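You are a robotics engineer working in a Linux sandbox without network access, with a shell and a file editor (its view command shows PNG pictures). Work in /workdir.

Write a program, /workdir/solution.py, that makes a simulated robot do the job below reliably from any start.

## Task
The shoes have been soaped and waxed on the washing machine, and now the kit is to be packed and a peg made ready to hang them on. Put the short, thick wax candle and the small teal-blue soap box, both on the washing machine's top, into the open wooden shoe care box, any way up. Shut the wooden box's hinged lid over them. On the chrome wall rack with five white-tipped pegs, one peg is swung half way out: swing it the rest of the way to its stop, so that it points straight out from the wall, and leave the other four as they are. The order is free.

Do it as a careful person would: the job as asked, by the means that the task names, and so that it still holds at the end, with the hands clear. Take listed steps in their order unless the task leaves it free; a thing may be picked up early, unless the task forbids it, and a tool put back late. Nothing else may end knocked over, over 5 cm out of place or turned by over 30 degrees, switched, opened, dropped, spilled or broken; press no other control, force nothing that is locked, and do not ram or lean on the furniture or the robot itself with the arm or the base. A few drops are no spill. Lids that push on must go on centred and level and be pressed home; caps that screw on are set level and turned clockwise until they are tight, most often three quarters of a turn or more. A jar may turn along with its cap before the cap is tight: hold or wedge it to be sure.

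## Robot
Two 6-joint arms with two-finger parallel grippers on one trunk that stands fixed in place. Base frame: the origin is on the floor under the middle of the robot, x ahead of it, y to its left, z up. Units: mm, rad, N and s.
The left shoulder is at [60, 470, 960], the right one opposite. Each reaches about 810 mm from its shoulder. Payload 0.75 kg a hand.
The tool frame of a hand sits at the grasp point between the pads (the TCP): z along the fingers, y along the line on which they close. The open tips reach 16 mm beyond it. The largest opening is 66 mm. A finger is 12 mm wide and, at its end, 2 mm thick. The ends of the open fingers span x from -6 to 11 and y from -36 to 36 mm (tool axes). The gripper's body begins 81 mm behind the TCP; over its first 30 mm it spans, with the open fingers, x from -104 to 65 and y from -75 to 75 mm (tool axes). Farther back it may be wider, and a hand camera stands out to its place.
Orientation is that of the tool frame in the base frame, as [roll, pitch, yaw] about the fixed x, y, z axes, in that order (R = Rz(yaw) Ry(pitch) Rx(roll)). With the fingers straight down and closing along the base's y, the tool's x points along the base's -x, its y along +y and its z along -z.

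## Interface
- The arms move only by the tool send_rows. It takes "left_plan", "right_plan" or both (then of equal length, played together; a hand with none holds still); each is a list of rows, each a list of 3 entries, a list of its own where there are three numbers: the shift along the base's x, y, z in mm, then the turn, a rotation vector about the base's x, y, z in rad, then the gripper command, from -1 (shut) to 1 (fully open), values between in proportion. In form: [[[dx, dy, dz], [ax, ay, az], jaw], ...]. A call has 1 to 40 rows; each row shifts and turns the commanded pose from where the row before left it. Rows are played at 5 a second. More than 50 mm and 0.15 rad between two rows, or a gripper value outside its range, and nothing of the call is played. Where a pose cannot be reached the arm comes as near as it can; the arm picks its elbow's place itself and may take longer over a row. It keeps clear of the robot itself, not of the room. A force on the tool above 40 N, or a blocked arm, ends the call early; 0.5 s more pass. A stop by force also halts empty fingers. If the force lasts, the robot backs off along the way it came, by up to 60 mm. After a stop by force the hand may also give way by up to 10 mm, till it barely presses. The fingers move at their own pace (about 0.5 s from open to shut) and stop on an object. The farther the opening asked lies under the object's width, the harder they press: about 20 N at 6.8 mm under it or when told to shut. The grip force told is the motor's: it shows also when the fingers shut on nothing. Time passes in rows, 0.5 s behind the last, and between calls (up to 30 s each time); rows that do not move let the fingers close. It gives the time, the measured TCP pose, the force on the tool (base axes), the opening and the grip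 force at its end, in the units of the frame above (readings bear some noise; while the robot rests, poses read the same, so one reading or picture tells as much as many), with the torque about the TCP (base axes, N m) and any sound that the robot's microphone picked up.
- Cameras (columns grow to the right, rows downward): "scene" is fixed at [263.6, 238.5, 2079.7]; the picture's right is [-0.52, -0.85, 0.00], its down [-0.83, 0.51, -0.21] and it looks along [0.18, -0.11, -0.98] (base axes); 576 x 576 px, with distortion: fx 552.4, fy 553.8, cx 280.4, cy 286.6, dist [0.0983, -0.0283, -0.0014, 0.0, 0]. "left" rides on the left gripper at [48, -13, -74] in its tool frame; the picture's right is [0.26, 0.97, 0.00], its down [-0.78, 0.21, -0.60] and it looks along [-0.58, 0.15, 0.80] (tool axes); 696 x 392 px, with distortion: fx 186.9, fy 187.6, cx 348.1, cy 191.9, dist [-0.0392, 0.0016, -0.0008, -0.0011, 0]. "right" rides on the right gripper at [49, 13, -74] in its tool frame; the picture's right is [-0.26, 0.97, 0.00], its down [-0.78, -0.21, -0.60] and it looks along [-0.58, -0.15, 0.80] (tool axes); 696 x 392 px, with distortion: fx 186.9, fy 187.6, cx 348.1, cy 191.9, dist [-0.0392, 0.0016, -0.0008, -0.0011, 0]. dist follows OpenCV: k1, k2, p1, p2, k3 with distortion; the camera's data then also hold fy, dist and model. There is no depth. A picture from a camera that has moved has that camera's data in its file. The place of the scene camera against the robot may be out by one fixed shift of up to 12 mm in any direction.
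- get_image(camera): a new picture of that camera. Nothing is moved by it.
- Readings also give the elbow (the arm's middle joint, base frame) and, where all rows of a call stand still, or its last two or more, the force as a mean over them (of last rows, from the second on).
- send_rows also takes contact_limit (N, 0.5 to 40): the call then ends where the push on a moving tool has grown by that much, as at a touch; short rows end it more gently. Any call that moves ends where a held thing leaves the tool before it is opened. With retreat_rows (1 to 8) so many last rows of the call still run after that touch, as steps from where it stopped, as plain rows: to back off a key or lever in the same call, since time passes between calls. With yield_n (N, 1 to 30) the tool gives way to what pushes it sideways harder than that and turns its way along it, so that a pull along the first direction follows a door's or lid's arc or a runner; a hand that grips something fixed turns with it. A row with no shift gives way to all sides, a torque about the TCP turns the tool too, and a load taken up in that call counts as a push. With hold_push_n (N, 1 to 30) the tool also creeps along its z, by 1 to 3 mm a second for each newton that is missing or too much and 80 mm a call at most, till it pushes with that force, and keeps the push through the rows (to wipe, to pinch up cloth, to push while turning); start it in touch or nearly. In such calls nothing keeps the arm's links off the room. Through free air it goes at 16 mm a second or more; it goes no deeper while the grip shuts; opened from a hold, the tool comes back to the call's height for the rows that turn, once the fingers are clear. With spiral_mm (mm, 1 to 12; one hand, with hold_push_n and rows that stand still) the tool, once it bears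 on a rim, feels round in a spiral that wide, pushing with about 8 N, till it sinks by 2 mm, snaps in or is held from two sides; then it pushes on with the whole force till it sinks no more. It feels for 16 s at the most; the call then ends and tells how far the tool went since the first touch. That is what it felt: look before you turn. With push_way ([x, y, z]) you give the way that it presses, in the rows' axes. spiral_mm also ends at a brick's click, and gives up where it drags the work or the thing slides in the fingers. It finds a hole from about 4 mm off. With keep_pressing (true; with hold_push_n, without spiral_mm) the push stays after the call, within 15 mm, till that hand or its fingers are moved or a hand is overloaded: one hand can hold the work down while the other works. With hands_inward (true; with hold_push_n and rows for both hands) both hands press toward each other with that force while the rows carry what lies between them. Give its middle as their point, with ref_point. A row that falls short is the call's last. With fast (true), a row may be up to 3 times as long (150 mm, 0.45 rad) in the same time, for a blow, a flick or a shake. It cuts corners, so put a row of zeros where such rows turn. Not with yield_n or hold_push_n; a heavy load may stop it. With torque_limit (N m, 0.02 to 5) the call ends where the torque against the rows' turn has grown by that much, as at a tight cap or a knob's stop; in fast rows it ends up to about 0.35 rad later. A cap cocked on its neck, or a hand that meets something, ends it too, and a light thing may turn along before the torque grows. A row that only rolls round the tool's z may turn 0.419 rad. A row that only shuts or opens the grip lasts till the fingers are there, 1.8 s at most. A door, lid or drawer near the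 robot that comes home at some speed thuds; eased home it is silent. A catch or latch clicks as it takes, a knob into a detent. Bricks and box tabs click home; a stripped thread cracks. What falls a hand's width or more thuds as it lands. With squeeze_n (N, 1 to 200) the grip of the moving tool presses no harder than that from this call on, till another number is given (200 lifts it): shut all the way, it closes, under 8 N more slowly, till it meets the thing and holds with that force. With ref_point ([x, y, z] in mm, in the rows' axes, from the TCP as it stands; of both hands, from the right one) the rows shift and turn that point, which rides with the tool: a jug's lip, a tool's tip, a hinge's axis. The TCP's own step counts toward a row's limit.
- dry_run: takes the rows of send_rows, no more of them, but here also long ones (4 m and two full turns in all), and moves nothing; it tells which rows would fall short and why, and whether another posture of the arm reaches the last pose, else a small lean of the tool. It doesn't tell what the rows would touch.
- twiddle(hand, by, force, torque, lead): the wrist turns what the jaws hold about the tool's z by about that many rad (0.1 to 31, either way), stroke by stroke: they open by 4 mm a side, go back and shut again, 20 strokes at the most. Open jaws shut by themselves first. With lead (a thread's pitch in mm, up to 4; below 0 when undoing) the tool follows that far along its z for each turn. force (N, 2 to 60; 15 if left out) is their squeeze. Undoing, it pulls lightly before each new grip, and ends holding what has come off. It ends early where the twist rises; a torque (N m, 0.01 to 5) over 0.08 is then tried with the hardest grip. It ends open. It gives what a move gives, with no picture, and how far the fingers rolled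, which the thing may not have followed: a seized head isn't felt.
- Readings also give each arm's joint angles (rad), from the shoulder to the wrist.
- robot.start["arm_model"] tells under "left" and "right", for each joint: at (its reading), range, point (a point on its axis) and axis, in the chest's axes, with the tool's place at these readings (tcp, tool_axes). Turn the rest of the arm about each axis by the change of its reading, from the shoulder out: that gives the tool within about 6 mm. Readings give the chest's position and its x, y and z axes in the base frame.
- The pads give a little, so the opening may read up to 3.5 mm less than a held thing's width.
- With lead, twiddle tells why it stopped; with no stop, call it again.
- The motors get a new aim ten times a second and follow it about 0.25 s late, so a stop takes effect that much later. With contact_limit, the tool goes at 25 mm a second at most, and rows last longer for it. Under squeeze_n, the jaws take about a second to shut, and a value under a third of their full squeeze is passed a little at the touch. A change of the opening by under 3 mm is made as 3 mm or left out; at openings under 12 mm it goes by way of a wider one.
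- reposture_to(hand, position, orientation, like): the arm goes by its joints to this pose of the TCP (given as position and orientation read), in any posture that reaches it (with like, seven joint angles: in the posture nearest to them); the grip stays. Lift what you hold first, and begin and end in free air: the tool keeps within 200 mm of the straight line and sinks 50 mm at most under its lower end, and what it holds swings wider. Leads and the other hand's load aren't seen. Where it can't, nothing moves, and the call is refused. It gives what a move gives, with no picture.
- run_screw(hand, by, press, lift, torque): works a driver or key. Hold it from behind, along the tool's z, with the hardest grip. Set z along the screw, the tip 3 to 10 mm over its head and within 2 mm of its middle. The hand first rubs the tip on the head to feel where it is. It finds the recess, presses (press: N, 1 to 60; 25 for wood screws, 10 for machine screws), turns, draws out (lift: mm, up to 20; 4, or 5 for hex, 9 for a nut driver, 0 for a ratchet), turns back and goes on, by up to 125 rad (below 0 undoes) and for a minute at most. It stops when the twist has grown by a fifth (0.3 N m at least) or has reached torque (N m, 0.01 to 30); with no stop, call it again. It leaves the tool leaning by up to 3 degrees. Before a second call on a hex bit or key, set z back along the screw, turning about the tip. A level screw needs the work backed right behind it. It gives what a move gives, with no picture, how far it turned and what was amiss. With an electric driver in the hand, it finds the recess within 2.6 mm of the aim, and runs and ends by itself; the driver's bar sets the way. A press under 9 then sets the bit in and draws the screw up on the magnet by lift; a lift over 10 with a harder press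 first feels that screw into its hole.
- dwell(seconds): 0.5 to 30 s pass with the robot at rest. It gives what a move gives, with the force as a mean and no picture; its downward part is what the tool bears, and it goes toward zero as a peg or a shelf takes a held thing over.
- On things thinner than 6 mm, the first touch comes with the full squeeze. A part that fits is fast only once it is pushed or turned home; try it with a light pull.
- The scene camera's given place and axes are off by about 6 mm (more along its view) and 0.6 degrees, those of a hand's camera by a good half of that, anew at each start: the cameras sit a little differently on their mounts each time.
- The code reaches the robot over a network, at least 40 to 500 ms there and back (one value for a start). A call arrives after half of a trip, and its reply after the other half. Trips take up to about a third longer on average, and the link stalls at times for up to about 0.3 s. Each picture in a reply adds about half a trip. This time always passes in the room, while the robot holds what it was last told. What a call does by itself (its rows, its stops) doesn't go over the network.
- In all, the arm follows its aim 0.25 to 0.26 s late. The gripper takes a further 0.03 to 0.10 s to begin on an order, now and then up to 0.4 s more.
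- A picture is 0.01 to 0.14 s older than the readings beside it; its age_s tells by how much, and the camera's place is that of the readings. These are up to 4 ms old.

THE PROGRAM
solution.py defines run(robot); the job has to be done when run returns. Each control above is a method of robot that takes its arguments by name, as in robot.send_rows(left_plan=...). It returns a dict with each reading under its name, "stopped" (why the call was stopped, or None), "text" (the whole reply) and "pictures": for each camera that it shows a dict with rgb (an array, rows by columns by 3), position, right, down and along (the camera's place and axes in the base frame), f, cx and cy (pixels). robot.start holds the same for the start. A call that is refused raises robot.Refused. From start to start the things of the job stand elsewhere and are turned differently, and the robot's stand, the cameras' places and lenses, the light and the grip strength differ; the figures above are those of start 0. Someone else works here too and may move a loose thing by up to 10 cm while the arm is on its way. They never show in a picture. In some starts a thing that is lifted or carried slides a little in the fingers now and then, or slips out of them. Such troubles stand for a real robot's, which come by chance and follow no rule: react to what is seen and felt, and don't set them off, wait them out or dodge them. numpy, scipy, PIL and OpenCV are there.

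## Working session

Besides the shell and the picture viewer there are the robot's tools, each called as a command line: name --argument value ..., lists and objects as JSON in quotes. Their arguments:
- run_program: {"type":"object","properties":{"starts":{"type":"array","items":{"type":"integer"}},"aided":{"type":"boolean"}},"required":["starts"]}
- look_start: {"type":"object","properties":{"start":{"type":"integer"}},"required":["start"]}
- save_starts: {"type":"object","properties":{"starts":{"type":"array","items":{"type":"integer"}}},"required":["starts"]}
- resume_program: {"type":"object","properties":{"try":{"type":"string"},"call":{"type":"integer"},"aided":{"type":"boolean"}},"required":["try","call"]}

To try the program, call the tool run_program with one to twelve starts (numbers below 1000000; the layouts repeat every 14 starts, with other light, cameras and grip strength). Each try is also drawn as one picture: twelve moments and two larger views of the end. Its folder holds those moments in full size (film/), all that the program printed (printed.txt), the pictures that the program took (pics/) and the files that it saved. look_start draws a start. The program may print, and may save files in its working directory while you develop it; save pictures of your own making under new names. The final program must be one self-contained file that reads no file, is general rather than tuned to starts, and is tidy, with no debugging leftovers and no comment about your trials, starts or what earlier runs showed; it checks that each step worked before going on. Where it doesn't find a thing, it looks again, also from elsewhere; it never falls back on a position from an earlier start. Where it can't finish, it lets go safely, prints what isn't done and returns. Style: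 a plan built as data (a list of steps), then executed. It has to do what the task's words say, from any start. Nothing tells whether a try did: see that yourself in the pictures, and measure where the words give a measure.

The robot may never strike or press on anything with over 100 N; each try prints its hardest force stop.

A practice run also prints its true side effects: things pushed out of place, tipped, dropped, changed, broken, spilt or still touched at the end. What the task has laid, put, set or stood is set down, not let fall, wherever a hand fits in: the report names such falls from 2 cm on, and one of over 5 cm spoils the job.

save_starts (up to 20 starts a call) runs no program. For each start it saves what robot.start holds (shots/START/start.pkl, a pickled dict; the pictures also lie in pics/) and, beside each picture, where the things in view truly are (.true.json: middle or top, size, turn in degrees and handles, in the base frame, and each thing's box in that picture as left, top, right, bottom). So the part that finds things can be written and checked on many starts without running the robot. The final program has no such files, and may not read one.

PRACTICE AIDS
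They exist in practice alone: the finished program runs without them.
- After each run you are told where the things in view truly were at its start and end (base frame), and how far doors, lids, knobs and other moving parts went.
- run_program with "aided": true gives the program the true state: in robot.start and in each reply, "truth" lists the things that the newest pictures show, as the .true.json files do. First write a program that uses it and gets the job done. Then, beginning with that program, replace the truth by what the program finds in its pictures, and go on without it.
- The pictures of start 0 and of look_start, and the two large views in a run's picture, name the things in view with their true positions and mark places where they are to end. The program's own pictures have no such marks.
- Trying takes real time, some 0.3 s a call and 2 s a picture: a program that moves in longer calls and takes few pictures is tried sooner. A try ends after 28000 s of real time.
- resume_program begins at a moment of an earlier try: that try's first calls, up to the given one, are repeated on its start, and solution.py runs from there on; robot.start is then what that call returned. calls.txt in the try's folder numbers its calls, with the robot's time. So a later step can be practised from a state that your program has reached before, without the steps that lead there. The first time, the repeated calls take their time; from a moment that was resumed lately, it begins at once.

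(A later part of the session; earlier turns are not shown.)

View /tmp/a.png

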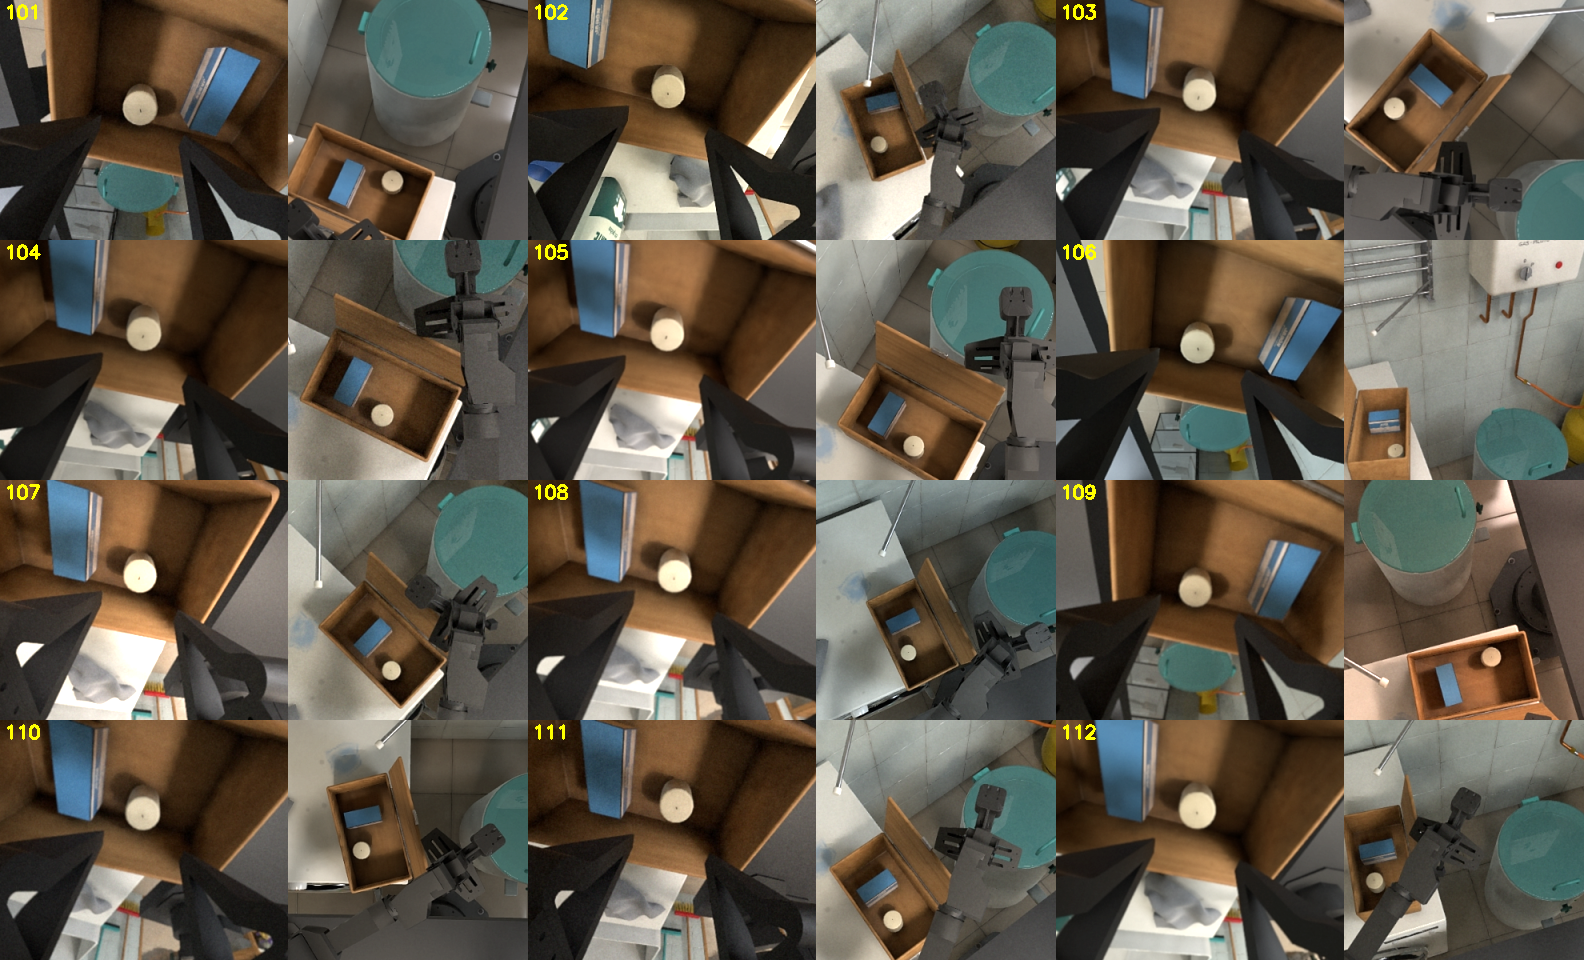

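View /tmp/b.png

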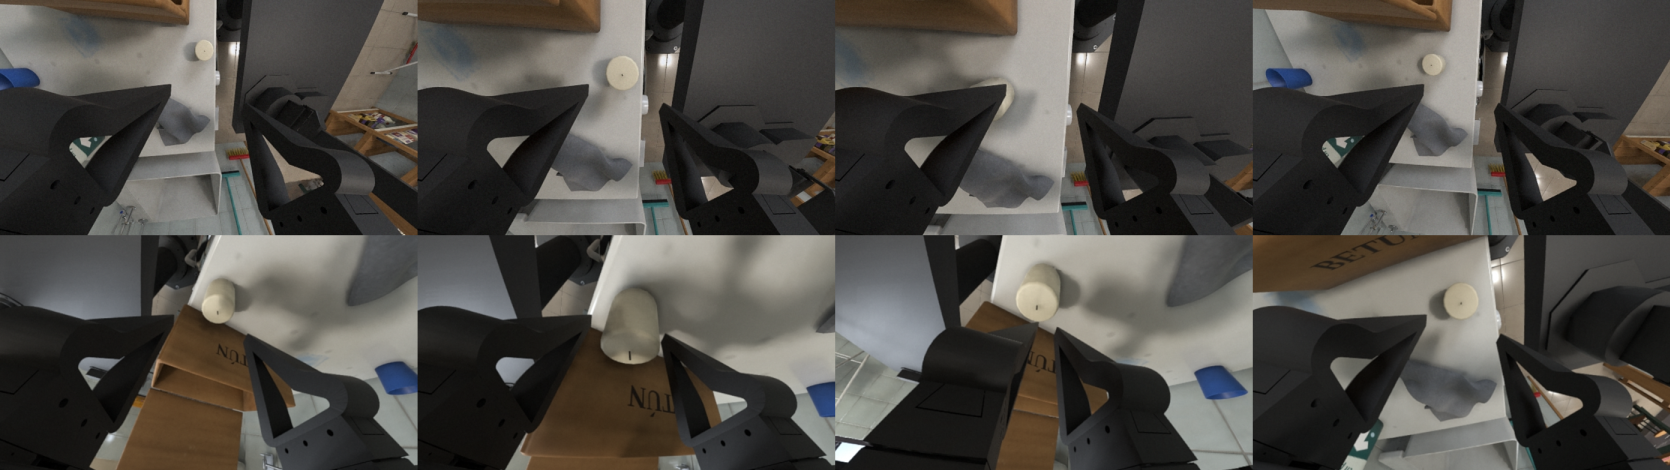

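run_program --starts '[113,114,115,116,117,118,119,120,121,122]'

```text
start 113: the program ran to its end; ended at 177 s after 130 calls; force stops 1, the hardest at 40 N; side effects: none; picture: runs/027_start113/film.png
truly, at the start (base frame, mm): pillar candle middle [319.0, 379.0, 875.0], turned 157.0 degrees; shoe care box middle [397.0, 220.0, 910.0], turned 180.0 degrees; laundry soap box middle [508.0, 383.0, 880.0], turned 41.0 degrees; shoe care box lid middle [397.0, 125.0, 1046.0], turned to 100.0 degrees (shut 0.0, open 100.0); second towel arm middle [704.0, 56.0, 1165.0], turned to 45.0 degrees (shut 0.0, open 95.0); floor rag middle [420.0, 549.0, 862.0], its own corners [[423.0, 576.0, 853.0], [490.0, 458.0, 853.0], [287.0, 563.0, 855.0], [466.0, 669.0, 856.0]], 55% lying open; water heater knob middle [630.0, -310.0, 1230.0], turned to 0.0 degrees (shut 0.0, open 130.0); washing machine program dial middle [256.0, 435.0, 776.0], turned to 0.0 degrees (shut 0.0, open 315.0); washing machine soap drawer middle [347.0, 616.0, 770.0], slid to 0.0 (shut 0.0, open 200.0)
truly, at the end (base frame, mm): shoe care box middle [397.0, 220.0, 910.0], turned 180.0 degrees; shoe care box lid middle [397.0, 221.0, 974.0], turned to -0.0 degrees (shut 0.0, open 100.0); second towel arm middle [661.0, -63.0, 1165.0], turned to 95.0 degrees (shut 0.0, open 95.0); floor rag middle [420.0, 549.0, 862.0], its own corners [[423.0, 576.0, 853.0], [490.0, 458.0, 853.0], [287.0, 563.0, 855.0], [466.0, 669.0, 856.0]], 55% lying open; water heater knob middle [630.0, -310.0, 1230.0], turned to 0.0 degrees (shut 0.0, open 130.0); washing machine program dial middle [256.0, 435.0, 776.0], turned to 0.0 degrees (shut 0.0, open 315.0)
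truly, parts that move: shoe care box lid turns from 0 (shut) to 100 (open) degrees: 100 at the start, -0 to 100 on the way, -0 at the end; second towel arm turns from 0 (shut) to 95 (open) degrees: 45 at the start, 44.9 to 95 on the way, 95 at the end; water heater knob turns from 0 (shut) to 130 (open) degrees: 0 at the start, 0 to 0 on the way, 0 at the end; washing machine program dial turns from 0 (shut) to 315 (open) degrees: 0 at the start, 0 to 0 on the way, 0 at the end; washing machine soap drawer slides from 0 (shut) to 200 (open) mm: 0 at the start, 0 to 0 on the way, 0 at the end; washing machine start button slides from 0 (shut) to 2 (open) mm: -0 at the start, -0 to -0 on the way, -0 at the end; lowest towel arm turns from 0 (shut) to 95 (open) degrees: 0 at the start, 0 to 0 on the way, 0 at the end; middle towel arm turns from 0 (shut) to 95 (open) degrees: 0 at the start, 0 to 0 on the way, 0 at the end
All done.

start 114: the program ran to its end; ended at 205 s after 148 calls; force stops 0; side effects: none; picture: runs/027_start114/film.png
truly, at the start (base frame, mm): pillar candle middle [408.0, 277.0, 875.0], turned -21.0 degrees; shoe care box middle [420.0, 140.0, 910.0], turned 180.0 degrees; laundry soap box middle [561.0, 295.0, 880.0], turned 106.0 degrees; shoe care box lid middle [420.0, 45.0, 1046.0], turned to 100.0 degrees (shut 0.0, open 100.0); second towel arm middle [704.0, 6.0, 1165.0], turned to 45.0 degrees (shut 0.0, open 95.0); floor rag middle [420.0, 499.0, 862.0], its own corners [[423.0, 526.0, 853.0], [490.0, 408.0, 853.0], [287.0, 513.0, 855.0], [466.0, 619.0, 856.0]], 55% lying open; washing machine program dial middle [256.0, 385.0, 776.0], turned to 0.0 degrees (shut 0.0, open 315.0); washing machine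 soap drawer middle [347.0, 566.0, 770.0], slid to 0.0 (shut 0.0, open 200.0)
truly, at the end (base frame, mm): shoe care box middle [420.0, 140.0, 910.0], turned 180.0 degrees; shoe care box lid middle [420.0, 141.0, 974.0], turned to -0.0 degrees (shut 0.0, open 100.0); second towel arm middle [661.0, -113.0, 1165.0], turned to 95.0 degrees (shut 0.0, open 95.0); floor rag middle [420.0, 499.0, 862.0], its own corners [[423.0, 526.0, 853.0], [490.0, 408.0, 853.0], [287.0, 513.0, 855.0], [466.0, 619.0, 856.0]], 55% lying open; water heater knob middle [630.0, -360.0, 1230.0], turned to 0.0 degrees (shut 0.0, open 130.0); washing machine program dial middle [256.0, 385.0, 776.0], turned to 0.0 degrees (shut 0.0, open 315.0); washing machine soap drawer middle [347.0, 566.0, 770.0], slid to 0.0 (shut 0.0, open 200.0)
truly, parts that move: shoe care box lid turns from 0 (shut) to 100 (open) degrees: 100 at the start, -0 to 100 on the way, -0 at the end; second towel arm turns from 0 (shut) to 95 (open) degrees: 45 at the start, 44.7 to 95 on the way, 95 at the end; washing machine program dial turns from 0 (shut) to 315 (open) degrees: 0 at the start, 0 to 0 on the way, 0 at the end; washing machine soap drawer slides from 0 (shut) to 200 (open) mm: 0 at the start, 0 to 0 on the way, 0 at the end; lowest towel arm turns from 0 (shut) to 95 (open) degrees: 0 at the start, 0 to 0 on the way, 0 at the end; middle towel arm turns from 0 (shut) to 95 (open) degrees: 0 at the start, 0 to 0 on the way, 0 at the end; fourth towel arm turns from 0 (shut) to 95 (open) degrees: 0 at the start, 0 to 0 on the way, 0 at the end; top towel arm turns from 0 (shut) to 95 (open) degrees: 0 at the start, 0 to 0 on the way, 0 at the end
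All done.

start 115: the program ran to its end; ended at 233 s after 148 calls; force stops 0; side effects: none; picture: runs/027_start115/film.png
truly, at the start (base frame, mm): pillar candle middle [304.0, 297.0, 875.0], turned 128.0 degrees; shoe care box middle [456.0, 153.0, 910.0], turned -7.0 degrees; laundry soap box middle [506.0, 289.0, 880.0], turned -11.0 degrees; shoe care box lid middle [467.0, 247.0, 1046.0], turned to 100.0 degrees (shut 0.0, open 100.0); second towel arm middle [704.0, 6.0, 1165.0], turned to 45.0 degrees (shut 0.0, open 95.0); floor rag middle [420.0, 499.0, 862.0], its own corners [[423.0, 526.0, 853.0], [490.0, 408.0, 853.0], [287.0, 513.0, 855.0], [466.0, 619.0, 856.0]], 55% lying open; water heater knob middle [630.0, -360.0, 1230.0], turned to 0.0 degrees (shut 0.0, open 130.0); washing machine program dial middle [256.0, 385.0, 776.0], turned to 0.0 degrees (shut 0.0, open 315.0); washing machine soap drawer middle [347.0, 566.0, 770.0], slid to 0.0 (shut 0.0, open 200.0)
truly, at the end (base frame, mm): shoe care box middle [456.0, 153.0, 910.0], turned -7.0 degrees; shoe care box lid middle [456.0, 152.0, 974.0], turned to -0.0 degrees (shut 0.0, open 100.0); second towel arm middle [661.0, -113.0, 1165.0], turned to 95.0 degrees (shut 0.0, open 95.0); floor rag middle [420.0, 499.0, 862.0], its own corners [[423.0, 526.0, 853.0], [490.0, 408.0, 853.0], [287.0, 513.0, 855.0], [466.0, 619.0, 856.0]], 55% lying open; water heater knob middle [630.0, -360.0, 1230.0], turned to 0.0 degrees (shut 0.0, open 130.0); washing machine program dial middle [256.0, 385.0, 776.0], turned to 0.0 degrees (shut 0.0, open 315.0)
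truly, parts that move: shoe care box lid turns from 0 (shut) to 100 (open) degrees: 100 at the start, -0 to 100 on the way, -0 at the end; second towel arm turns from 0 (shut) to 95 (open) degrees: 45 at the start, 45 to 95 on the way, 95 at the end; water heater knob turns from 0 (shut) to 130 (open) degrees: 0 at the start, 0 to 0 on the way, 0 at the end; washing machine program dial turns from 0 (shut) to 315 (open) degrees: 0 at the start, 0 to 0 on the way, 0 at the end; washing machine soap drawer slides from 0 (shut) to 200 (open) mm: 0 at the start, 0 to 0 on the way, 0 at the end; washing machine power button slides from 0 (shut) to 2 (open) mm: -0 at the start, -0 to -0 on the way, -0 at the end; washing machine start button slides from 0 (shut) to 2 (open) mm: -0 at the start, -0 to -0 on the way, -0 at the end; lowest towel arm turns from 0 (shut) to 95 (open) degrees: 0 at the start, 0 to 0 on the way, 0 at the end
All done.

start 116: the program ran to its end; ended at 164 s after 115 calls; force stops 1, the hardest at 40 N; side effects: none; picture: runs/027_start116/film.png
truly, at the start (base frame, mm): pillar candle middle [299.0, 308.0, 875.0], turned 96.0 degrees; shoe care box middle [507.0, 179.0, 910.0], turned 162.0 degrees; laundry soap box middle [398.0, 325.0, 880.0], turned 0.0 degrees; shoe care box lid middle [478.0, 89.0, 1046.0], turned to 100.0 degrees (shut 0.0, open 100.0); second towel arm middle [704.0, 6.0, 1165.0], turned to 45.0 degrees (shut 0.0, open 95.0); floor rag middle [420.0, 499.0, 862.0], its own corners [[423.0, 526.0, 853.0], [490.0, 408.0, 853.0], [287.0, 513.0, 855.0], [466.0, 619.0, 856.0]], 55% lying open; spark button middle [640.0, -490.0, 1230.0], slid to -0.0 (shut 0.0, open 3.0); water heater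 knob middle [630.0, -360.0, 1230.0], turned to 0.0 degrees (shut 0.0, open 130.0); washing machine program dial middle [256.0, 385.0, 776.0], turned to 0.0 degrees (shut 0.0, open 315.0); washing machine soap drawer middle [347.0, 566.0, 770.0], slid to 0.0 (shut 0.0, open 200.0); washing powder bag middle [668.0, 530.0, 955.0], turned -90.0 degrees
truly, at the end (base frame, mm): shoe care box middle [507.0, 179.0, 910.0], turned 162.0 degrees; shoe care box lid middle [507.0, 180.0, 974.0], turned to -0.0 degrees (shut 0.0, open 100.0); second towel arm middle [661.0, -113.0, 1165.0], turned to 95.0 degrees (shut 0.0, open 95.0); floor rag middle [420.0, 499.0, 862.0], its own corners [[423.0, 526.0, 853.0], [490.0, 408.0, 853.0], [287.0, 513.0, 855.0], [466.0, 619.0, 856.0]], 55% lying open; spark button middle [640.0, -490.0, 1230.0], slid to -0.0 (shut 0.0, open 3.0); water heater knob middle [630.0, -360.0, 1230.0], turned to 0.0 degrees (shut 0.0, open 130.0); washing machine program dial middle [256.0, 385.0, 776.0], turned to 0.0 degrees (shut 0.0, open 315.0); washing machine soap drawer middle [347.0, 566.0, 770.0], slid to 0.0 (shut 0.0, open 200.0); washing powder bag middle [668.0, 530.0, 955.0], turned -90.0 degrees
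truly, parts that move: shoe care box lid turns from 0 (shut) to 100 (open) degrees: 100 at the start, -0 to 100 on the way, -0 at the end; second towel arm turns from 0 (shut) to 95 (open) degrees: 45 at the start, 45 to 95 on the way, 95 at the end; spark button slides from 0 (shut) to 3 (open) mm: -0 at the start, -0 to -0 on the way, -0 at the end; water heater knob turns from 0 (shut) to 130 (open) degrees: 0 at the start, 0 to 0 on the way, 0 at the end; washing machine program dial turns from 0 (shut) to 315 (open) degrees: 0 at the start, 0 to 0 on the way, 0 at the end; washing machine soap drawer slides from 0 (shut) to 200 (open) mm: 0 at the start, 0 to 0 on the way, 0 at the end; washing machine power button slides from 0 (shut) to 2 (open) mm: -0 at the start, -0 to -0 on the way, -0 at the end; washing machine start button slides from 0 (shut) to 2 (open) mm: -0 at the start, -0 to -0 on the way, -0 at the end
All done.

start 117: the program ran to its end; ended at 204 s after 138 calls; force stops 1, the hardest at 40 N; side effects: none; picture: runs/027_start117/film.png
truly, at the start (base frame, mm): pillar candle middle [307.0, 343.0, 875.0], turned 40.0 degrees; shoe care box middle [391.0, 220.0, 910.0], turned 180.0 degrees; laundry soap box middle [444.0, 339.0, 880.0], turned 174.0 degrees; shoe care box lid middle [391.0, 125.0, 1046.0], turned to 100.0 degrees (shut 0.0, open 100.0); second towel arm middle [704.0, 56.0, 1165.0], turned to 45.0 degrees (shut 0.0, open 95.0); floor rag middle [420.0, 549.0, 862.0], its own corners [[423.0, 576.0, 853.0], [490.0, 458.0, 853.0], [287.0, 563.0, 855.0], [466.0, 669.0, 856.0]], 55% lying open; spark button middle [640.0, -440.0, 1230.0], slid to -0.0 (shut 0.0, open 3.0); water heater knob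 middle [630.0, -310.0, 1230.0], turned to 0.0 degrees (shut 0.0, open 130.0); washing machine program dial middle [256.0, 435.0, 776.0], turned to 0.0 degrees (shut 0.0, open 315.0); washing machine soap drawer middle [347.0, 616.0, 770.0], slid to 0.0 (shut 0.0, open 200.0); washing machine power button middle [264.0, 280.0, 760.0], slid to -0.0 (shut 0.0, open 2.0); washing powder bag middle [671.0, 580.0, 955.0], turned -90.0 degrees
truly, at the end (base frame, mm): shoe care box middle [391.0, 220.0, 910.0], turned 180.0 degrees; shoe care box lid middle [391.0, 221.0, 974.0], turned to -0.0 degrees (shut 0.0, open 100.0); second towel arm middle [661.0, -63.0, 1165.0], turned to 95.0 degrees (shut 0.0, open 95.0); floor rag middle [420.0, 549.0, 862.0], its own corners [[423.0, 576.0, 853.0], [490.0, 458.0, 853.0], [287.0, 563.0, 855.0], [466.0, 669.0, 856.0]], 55% lying open; spark button middle [640.0, -440.0, 1230.0], slid to -0.0 (shut 0.0, open 3.0); water heater knob middle [630.0, -310.0, 1230.0], turned to 0.0 degrees (shut 0.0, open 130.0); washing machine program dial middle [256.0, 435.0, 776.0], turned to 0.0 degrees (shut 0.0, open 315.0); washing machine soap drawer middle [347.0, 616.0, 770.0], slid to 0.0 (shut 0.0, open 200.0)
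truly, parts that move: shoe care box lid turns from 0 (shut) to 100 (open) degrees: 100 at the start, -0 to 100 on the way, -0 at the end; second towel arm turns from 0 (shut) to 95 (open) degrees: 45 at the start, 45 to 95 on the way, 95 at the end; spark button slides from 0 (shut) to 3 (open) mm: -0 at the start, -0 to -0 on the way, -0 at the end; water heater knob turns from 0 (shut) to 130 (open) degrees: 0 at the start, 0 to 0 on the way, 0 at the end; washing machine program dial turns from 0 (shut) to 315 (open) degrees: 0 at the start, 0 to 0 on the way, 0 at the end; washing machine soap drawer slides from 0 (shut) to 200 (open) mm: 0 at the start, 0 to 0 on the way, 0 at the end; washing machine power button slides from 0 (shut) to 2 (open) mm: -0 at the start, -0 to -0 on the way, -0 at the end; washing machine start button slides from 0 (shut) to 2 (open) mm: -0 at the start, -0 to -0 on the way, -0 at the end
All done.

start 118: the program ran to its end; ended at 170 s after 117 calls; force stops 0; side effects: none; picture: runs/027_start118/film.png
truly, at the start (base frame, mm): pillar candle middle [279.0, 379.0, 875.0], turned -137.0 degrees; shoe care box middle [370.0, 192.0, 910.0], turned 180.0 degrees; laundry soap box middle [436.0, 337.0, 880.0], turned -74.0 degrees; shoe care box lid middle [370.0, 97.0, 1046.0], turned to 100.0 degrees (shut 0.0, open 100.0); second towel arm middle [654.0, 56.0, 1165.0], turned to 45.0 degrees (shut 0.0, open 95.0); spark button middle [590.0, -440.0, 1230.0], slid to -0.0 (shut 0.0, open 3.0); floor rag middle [370.0, 549.0, 862.0], its own corners [[373.0, 576.0, 853.0], [440.0, 458.0, 853.0], [237.0, 563.0, 855.0], [416.0, 669.0, 856.0]], 55% lying open; water heater knob middle [580.0, -310.0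, 1230.0], turned to 0.0 degrees (shut 0.0, open 130.0); washing machine program dial middle [206.0, 435.0, 776.0], turned to 0.0 degrees (shut 0.0, open 315.0); washing machine soap drawer middle [297.0, 616.0, 770.0], slid to 0.0 (shut 0.0, open 200.0); washing powder bag middle [650.0, 552.0, 955.0], turned -90.0 degrees
truly, at the end (base frame, mm): shoe care box middle [370.0, 192.0, 910.0], turned 180.0 degrees; shoe care box lid middle [370.0, 193.0, 974.0], turned to -0.0 degrees (shut 0.0, open 100.0); second towel arm middle [611.0, -63.0, 1165.0], turned to 95.0 degrees (shut 0.0, open 95.0); spark button middle [590.0, -440.0, 1230.0], slid to -0.0 (shut 0.0, open 3.0); water heater knob middle [580.0, -310.0, 1230.0], turned to 0.0 degrees (shut 0.0, open 130.0); floor rag middle [370.0, 549.0, 862.0], its own corners [[373.0, 576.0, 853.0], [440.0, 458.0, 853.0], [237.0, 563.0, 855.0], [416.0, 669.0, 856.0]], 55% lying open; washing machine program dial middle [206.0, 435.0, 776.0], turned to 0.0 degrees (shut 0.0, open 315.0); washing powder bag middle [650.0, 552.0, 955.0], turned -90.0 degrees
truly, parts that move: shoe care box lid turns from 0 (shut) to 100 (open) degrees: 100 at the start, -0 to 100 on the way, -0 at the end; second towel arm turns from 0 (shut) to 95 (open) degrees: 45 at the start, 45 to 95 on the way, 95 at the end; spark button slides from 0 (shut) to 3 (open) mm: -0 at the start, -0 to -0 on the way, -0 at the end; water heater knob turns from 0 (shut) to 130 (open) degrees: 0 at the start, 0 to 0 on the way, 0 at the end; washing machine program dial turns from 0 (shut) to 315 (open) degrees: 0 at the start, 0 to 0 on the way, 0 at the end; washing machine soap drawer slides from 0 (shut) to 200 (open) mm: 0 at the start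, 0 to 0 on the way, 0 at the end; lowest towel arm turns from 0 (shut) to 95 (open) degrees: 0 at the start, 0 to 0 on the way, 0 at the end; middle towel arm turns from 0 (shut) to 95 (open) degrees: 0 at the start, 0 to 0 on the way, 0 at the end
All done.

start 119: the program ran to its end; ended at 221 s after 141 calls; force stops 0; side effects: none; picture: runs/027_start119/film.png
truly, at the start (base frame, mm): pillar candle middle [387.0, 312.0, 875.0], turned -107.0 degrees; shoe care box middle [420.0, 135.0, 910.0], turned -180.0 degrees; laundry soap box middle [477.0, 282.0, 880.0], turned 98.0 degrees; shoe care box lid middle [420.0, 40.0, 1046.0], turned to 100.0 degrees (shut 0.0, open 100.0); second towel arm middle [704.0, 6.0, 1165.0], turned to 45.0 degrees (shut 0.0, open 95.0); floor rag middle [420.0, 499.0, 862.0], its own corners [[423.0, 526.0, 853.0], [490.0, 408.0, 853.0], [287.0, 513.0, 855.0], [466.0, 619.0, 856.0]], 55% lying open; spark button middle [640.0, -490.0, 1230.0], slid to -0.0 (shut 0.0, open 3.0); water heater knob middle [630.0, -360.0, 1230.0], turned to 0.0 degrees (shut 0.0, open 130.0); washing machine program dial middle [256.0, 385.0, 776.0], turned to 0.0 degrees (shut 0.0, open 315.0); washing machine soap drawer middle [347.0, 566.0, 770.0], slid to 0.0 (shut 0.0, open 200.0)
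truly, at the end (base frame, mm): shoe care box middle [420.0, 135.0, 910.0], turned -180.0 degrees; shoe care box lid middle [420.0, 136.0, 974.0], turned to -0.0 degrees (shut 0.0, open 100.0); second towel arm middle [661.0, -113.0, 1165.0], turned to 95.0 degrees (shut 0.0, open 95.0); spark button middle [640.0, -490.0, 1230.0], slid to -0.0 (shut 0.0, open 3.0); floor rag middle [420.0, 499.0, 862.0], its own corners [[423.0, 526.0, 853.0], [490.0, 408.0, 853.0], [287.0, 513.0, 855.0], [466.0, 619.0, 856.0]], 55% lying open; water heater knob middle [630.0, -360.0, 1230.0], turned to 0.0 degrees (shut 0.0, open 130.0); washing machine program dial middle [256.0, 385.0, 776.0], turned to 0.0 degrees (shut 0.0, open 315.0); washing machine soap drawer middle [347.0, 566.0, 770.0], slid to 0.0 (shut 0.0, open 200.0)
truly, parts that move: shoe care box lid turns from 0 (shut) to 100 (open) degrees: 100 at the start, -0 to 100 on the way, -0 at the end; second towel arm turns from 0 (shut) to 95 (open) degrees: 45 at the start, 45 to 95 on the way, 95 at the end; spark button slides from 0 (shut) to 3 (open) mm: -0 at the start, -0 to -0 on the way, -0 at the end; water heater knob turns from 0 (shut) to 130 (open) degrees: 0 at the start, 0 to 0 on the way, 0 at the end; washing machine program dial turns from 0 (shut) to 315 (open) degrees: 0 at the start, 0 to 0 on the way, 0 at the end; washing machine soap drawer slides from 0 (shut) to 200 (open) mm: 0 at the start, 0 to 0 on the way, 0 at the end; washing machine power button slides from 0 (shut) to 2 (open) mm: -0 at the start, -0 to -0 on the way, -0 at the end; washing machine start button slides from 0 (shut) to 2 (open) mm: -0 at the start, -0 to -0 on the way, -0 at the end
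All done.

start 120: the program ran to its end; ended at 218 s after 123 calls; force stops 1, the hardest at 40 N; side effects: none; picture: runs/027_start120/film.png
truly, at the start (base frame, mm): pillar candle middle [322.0, 374.0, 875.0], turned -180.0 degrees; shoe care box middle [423.0, 229.0, 910.0], turned -16.0 degrees; laundry soap box middle [410.0, 375.0, 880.0], turned 0.0 degrees; shoe care box lid middle [449.0, 320.0, 1046.0], turned to 100.0 degrees (shut 0.0, open 100.0); second towel arm middle [704.0, 56.0, 1165.0], turned to 45.0 degrees (shut 0.0, open 95.0); floor rag middle [420.0, 549.0, 862.0], its own corners [[423.0, 576.0, 853.0], [490.0, 458.0, 853.0], [287.0, 563.0, 855.0], [466.0, 669.0, 856.0]], 55% lying open; spark button middle [640.0, -440.0, 1230.0], slid to -0.0 (shut 0.0, open 3.0); water heater knob middle [630.0, -310.0, 1230.0], turned to 0.0 degrees (shut 0.0, open 130.0); washing machine program dial middle [256.0, 435.0, 776.0], turned to 0.0 degrees (shut 0.0, open 315.0); washing machine soap drawer middle [347.0, 616.0, 770.0], slid to 0.0 (shut 0.0, open 200.0)
truly, at the end (base frame, mm): shoe care box middle [423.0, 229.0, 910.0], turned -16.0 degrees; shoe care box lid middle [423.0, 228.0, 974.0], turned to -0.0 degrees (shut 0.0, open 100.0); second towel arm middle [661.0, -63.0, 1165.0], turned to 95.0 degrees (shut 0.0, open 95.0); floor rag middle [420.0, 549.0, 862.0], its own corners [[423.0, 576.0, 853.0], [490.0, 458.0, 853.0], [287.0, 563.0, 855.0], [466.0, 669.0, 856.0]], 55% lying open; spark button middle [640.0, -440.0, 1230.0], slid to -0.0 (shut 0.0, open 3.0); water heater knob middle [630.0, -310.0, 1230.0], turned to 0.0 degrees (shut 0.0, open 130.0); washing machine program dial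 middle [256.0, 435.0, 776.0], turned to 0.0 degrees (shut 0.0, open 315.0); washing machine soap drawer middle [347.0, 616.0, 770.0], slid to 0.0 (shut 0.0, open 200.0)
truly, parts that move: shoe care box lid turns from 0 (shut) to 100 (open) degrees: 100 at the start, -0 to 100 on the way, -0 at the end; second towel arm turns from 0 (shut) to 95 (open) degrees: 45 at the start, 45 to 95 on the way, 95 at the end; spark button slides from 0 (shut) to 3 (open) mm: -0 at the start, -0 to -0 on the way, -0 at the end; water heater knob turns from 0 (shut) to 130 (open) degrees: 0 at the start, 0 to 0 on the way, 0 at the end; washing machine program dial turns from 0 (shut) to 315 (open) degrees: 0 at the start, 0 to 0 on the way, 0 at the end; washing machine soap drawer slides from 0 (shut) to 200 (open) mm: 0 at the start, 0 to 0 on the way, 0 at the end; washing machine start button slides from 0 (shut) to 2 (open) mm: -0 at the start, -0 to -0 on the way, -0 at the end; lowest towel arm turns from 0 (shut) to 95 (open) degrees: 0 at the start, 0 to 0 on the way, 0 at the end
Trouble: the soap is no longer under the hand.
All done.

start 121: the program ran to its end; ended at 176 s after 122 calls; force stops 1, the hardest at 40 N; side effects: none; picture: runs/027_start121/film.png
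truly, at the start (base frame, mm): pillar candle middle [319.0, 322.0, 875.0], turned 22.0 degrees; shoe care box middle [420.0, 186.0, 910.0], turned -180.0 degrees; laundry soap box middle [430.0, 362.0, 880.0], turned -155.0 degrees; shoe care box lid middle [420.0, 91.0, 1046.0], turned to 100.0 degrees (shut 0.0, open 100.0); second towel arm middle [704.0, 56.0, 1165.0], turned to 45.0 degrees (shut 0.0, open 95.0); floor rag middle [420.0, 549.0, 862.0], its own corners [[423.0, 576.0, 853.0], [490.0, 458.0, 853.0], [287.0, 563.0, 855.0], [466.0, 669.0, 856.0]], 55% lying open; spark button middle [640.0, -440.0, 1230.0], slid to -0.0 (shut 0.0, open 3.0); water heater knob middle [630.0, -310.0, 1230.0], turned to 0.0 degrees (shut 0.0, open 130.0); washing machine program dial middle [256.0, 435.0, 776.0], turned to 0.0 degrees (shut 0.0, open 315.0); washing machine soap drawer middle [347.0, 616.0, 770.0], slid to 0.0 (shut 0.0, open 200.0)
truly, at the end (base frame, mm): shoe care box middle [420.0, 186.0, 910.0], turned -180.0 degrees; shoe care box lid middle [420.0, 187.0, 974.0], turned to -0.0 degrees (shut 0.0, open 100.0); second towel arm middle [661.0, -63.0, 1165.0], turned to 95.0 degrees (shut 0.0, open 95.0); floor rag middle [420.0, 549.0, 862.0], its own corners [[423.0, 576.0, 853.0], [490.0, 458.0, 853.0], [287.0, 563.0, 855.0], [466.0, 669.0, 856.0]], 55% lying open; spark button middle [640.0, -440.0, 1230.0], slid to -0.0 (shut 0.0, open 3.0); water heater knob middle [630.0, -310.0, 1230.0], turned to 0.0 degrees (shut 0.0, open 130.0); washing machine program dial middle [256.0, 435.0, 776.0], turned to 0.0 degrees (shut 0.0, open 315.0); washing machine soap drawer middle [347.0, 616.0, 770.0], slid to 0.0 (shut 0.0, open 200.0)
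truly, parts that move: shoe care box lid turns from 0 (shut) to 100 (open) degrees: 100 at the start, -0 to 100 on the way, -0 at the end; second towel arm turns from 0 (shut) to 95 (open) degrees: 45 at the start, 44.9 to 95 on the way, 95 at the end; spark button slides from 0 (shut) to 3 (open) mm: -0 at the start, -0 to -0 on the way, -0 at the end; water heater knob turns from 0 (shut) to 130 (open) degrees: 0 at the start, 0 to 0 on the way, 0 at the end; washing machine program dial turns from 0 (shut) to 315 (open) degrees: 0 at the start, 0 to 0 on the way, 0 at the end; washing machine soap drawer slides from 0 (shut) to 200 (open) mm: 0 at the start, 0 to 0 on the way, 0 at the end; lowest towel arm turns from 0 (shut) to 95 (open) degrees: 0 at the start, 0 to 0 on the way, 0 at the end; middle towel arm turns from 0 (shut) to 95 (open) degrees: 0 at the start, 0 to 0 on the way, 0 at the end
All done.

start 122: the program ran to its end; ended at 258 s after 154 calls; force stops 0; side effects: none; picture: runs/027_start122/film.png
truly, at the start (base frame, mm): pillar candle middle [324.0, 343.0, 875.0], turned 166.0 degrees; shoe care box middle [392.0, 153.0, 910.0], turned -177.0 degrees; laundry soap box middle [474.0, 282.0, 880.0], turned -13.0 degrees; shoe care box lid middle [397.0, 59.0, 1046.0], turned to 100.0 degrees (shut 0.0, open 100.0); second towel arm middle [704.0, 6.0, 1165.0], turned to 45.0 degrees (shut 0.0, open 95.0); floor rag middle [420.0, 499.0, 862.0], its own corners [[423.0, 526.0, 853.0], [490.0, 408.0, 853.0], [287.0, 513.0, 855.0], [466.0, 619.0, 856.0]], 55% lying open; water heater knob middle [630.0, -360.0, 1230.0], turned to 0.0 degrees (shut 0.0, open 130.0); washing machine program dial middle [256.0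, 385.0, 776.0], turned to 0.0 degrees (shut 0.0, open 315.0); washing machine soap drawer middle [347.0, 566.0, 770.0], slid to 0.0 (shut 0.0, open 200.0)
truly, at the end (base frame, mm): shoe care box middle [392.0, 153.0, 910.0], turned -177.0 degrees; shoe care box lid middle [392.0, 154.0, 974.0], turned to -0.0 degrees (shut 0.0, open 100.0); second towel arm middle [661.0, -113.0, 1165.0], turned to 95.0 degrees (shut 0.0, open 95.0); floor rag middle [420.0, 499.0, 862.0], its own corners [[423.0, 526.0, 853.0], [490.0, 408.0, 853.0], [287.0, 513.0, 855.0], [466.0, 619.0, 856.0]], 55% lying open; water heater knob middle [630.0, -360.0, 1230.0], turned to 0.0 degrees (shut 0.0, open 130.0); washing machine program dial middle [256.0, 385.0, 776.0], turned to 0.0 degrees (shut 0.0, open 315.0); washing machine soap drawer middle [347.0, 566.0, 770.0], slid to 0.0 (shut 0.0, open 200.0)
truly, parts that move: shoe care box lid turns from 0 (shut) to 100 (open) degrees: 100 at the start, -0 to 100 on the way, -0 at the end; second towel arm turns from 0 (shut) to 95 (open) degrees: 45 at the start, 45 to 95 on the way, 95 at the end; water heater knob turns from 0 (shut) to 130 (open) degrees: 0 at the start, 0 to 0 on the way, 0 at the end; washing machine program dial turns from 0 (shut) to 315 (open) degrees: 0 at the start, 0 to 0 on the way, 0 at the end; washing machine soap drawer slides from 0 (shut) to 200 (open) mm: 0 at the start, 0 to 0 on the way, 0 at the end; spark button slides from 0 (shut) to 3 (open) mm: -0 at the start, -0 to -0 on the way, -0 at the end; washing machine start button slides from 0 (shut) to 2 (open) mm: -0 at the start, -0 to -0 on the way, -0 at the end; lowest towel arm turns from 0 (shut) to 95 (open) degrees: 0 at the start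, 0 to 0 on the way, 0 at the end
All done.
```

```bash
cd /workdir/runs; cat > /tmp/m.py <<'E'
import cv2,numpy as np,glob,os
tiles=[]
for s in range(113,123):
    names=sorted(os.path.basename(f)[:-4] for f in glob.glob(f'027_start{s}/pics/*.png'))
    print(s,' '.join(n.replace('_scene','S').replace('_left','L').replace('_right','R') for n in names))
    # pattern: scene+hand over the box, hand after set-down, scene before the lid push, hand at a lookout
    idx=[i for i in range(3,len(names)-4) if [n[4] for n in names[i:i+5]]==list('sllsl') and int(names[i+1][:3])-int(names[i][:3])==1 and int(names[i+4][:3])-int(names[i+3][:3])>8]
    i=idx[0]
    a=cv2.imread(f'027_start{s}/pics/{names[i+2]}.png')[:300,170:530]
    e=cv2.resize(cv2.imread(sorted(glob.glob(f'027_start{s}/film/*.png'))[-1]),(300,300),interpolation=cv2.INTER_AREA)
    t=cv2.resize(np.hstack([a,e]),None,fx=0.8,fy=0.8,interpolation=cv2.INTER_AREA)
    t=np.clip(t*1.3,0,255).astype(np.uint8)
    cv2.putText(t,str(s),(4,18),0,0.6,(0,255,255),2); tiles.append(t)
names=sorted(glob.glob('027_start120/pics/*_left.png'))[3:7]
for k in (0,2):
    tiles.append(cv2.resize(np.hstack([cv2.imread(n)[:392,130:562] for n in names[k:k+2]]),(528,240),interpolation=cv2.INTER_AREA))
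cv2.imwrite('/tmp/a.png',np.vstack([np.hstack(tiles[i:i+3]) for i in range(0,12,3)]))
E
python3 /tmp/m.py; cmp /workdir/solution.py 027_start122/solution.py && cmp /workdir/solution.py 026_start101/solution.py && echo same
```

```text
113 000L 000R 000S 001L 002S 004L 007L 009L 013L 016L 022S 023L 034L 038L 041L 045L 050S 051L 061L 065S 097L 098S 100L 104L 106L 153S
114 000L 000R 000S 001L 002S 004L 006L 009L 012L 023L 028S 029L 042L 047L 050L 057L 063S 064L 079L 083S 099L 100S 102L 106L 108L 144S 148R 151R 153R 173S
115 000L 000R 000S 001L 002S 004L 007L 009L 012L 018L 024S 025L 040L 044L 047L 051L 053L 061S 062L 075L 079S 096L 097S 099L 103L 105L 141S 145R 148R 150R 174S
116 000L 000R 000S 001L 002S 004L 006L 011L 014L 018L 023S 024L 032L 036L 039L 043L 048S 049L 062L 066S 093L 094S 096L 100L 102L 134S
117 000L 000R 000S 001L 002S 004L 007L 011L 015L 019L 025S 026L 039L 044L 047L 053L 059S 060L 073L 077S 108L 109S 111L 113L 116L 162S
118 000L 000R 000S 001L 002S 004L 006L 009L 014L 018L 023S 024L 036L 040L 043L 048L 054S 055L 065L 069S 085L 086S 088L 091L 093L 138S
119 000L 000R 000S 001L 002S 004L 007L 009L 013L 017L 022S 023L 038L 042L 044L 049L 054S 055L 071L 075S 090L 091S 093L 097L 099L 137S 141R 144R 146R 166S
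120 000L 000R 000S 001L 002S 004L 007L 010L 014L 017L 019L 028L 034S 035L 050L 055L 058L 061L 064L 070S 071L 084L 088S 102L 103S 105L 109L 111L 148S
121 000L 000R 000S 001L 002S 004L 007L 009L 013L 015L 020S 021L 033L 037L 040L 044L 049S 050L 062L 066S 099L 100S 102L 106L 108L 142S
122 000L 000R 000S 001L 002S 004L 007L 010L 012L 018L 024S 025L 040L 044L 047L 051L 057S 058L 071L 076S 107L 108S 110L 114L 116L 152S 155R 159R 161R 182S
same
```

View /tmp/a.png

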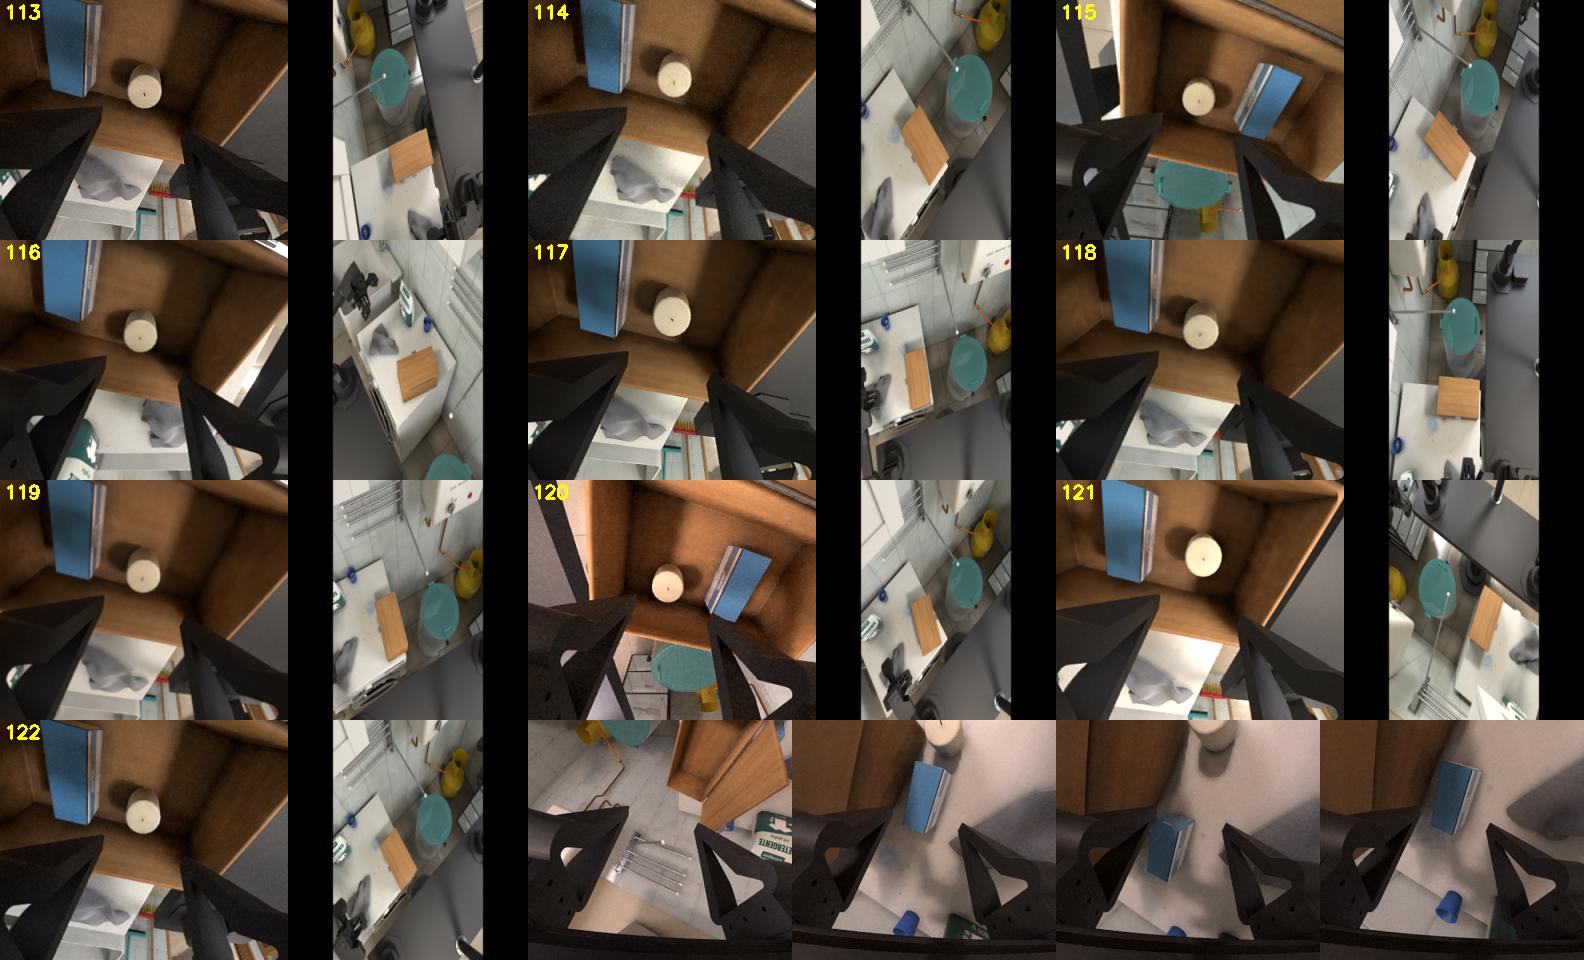

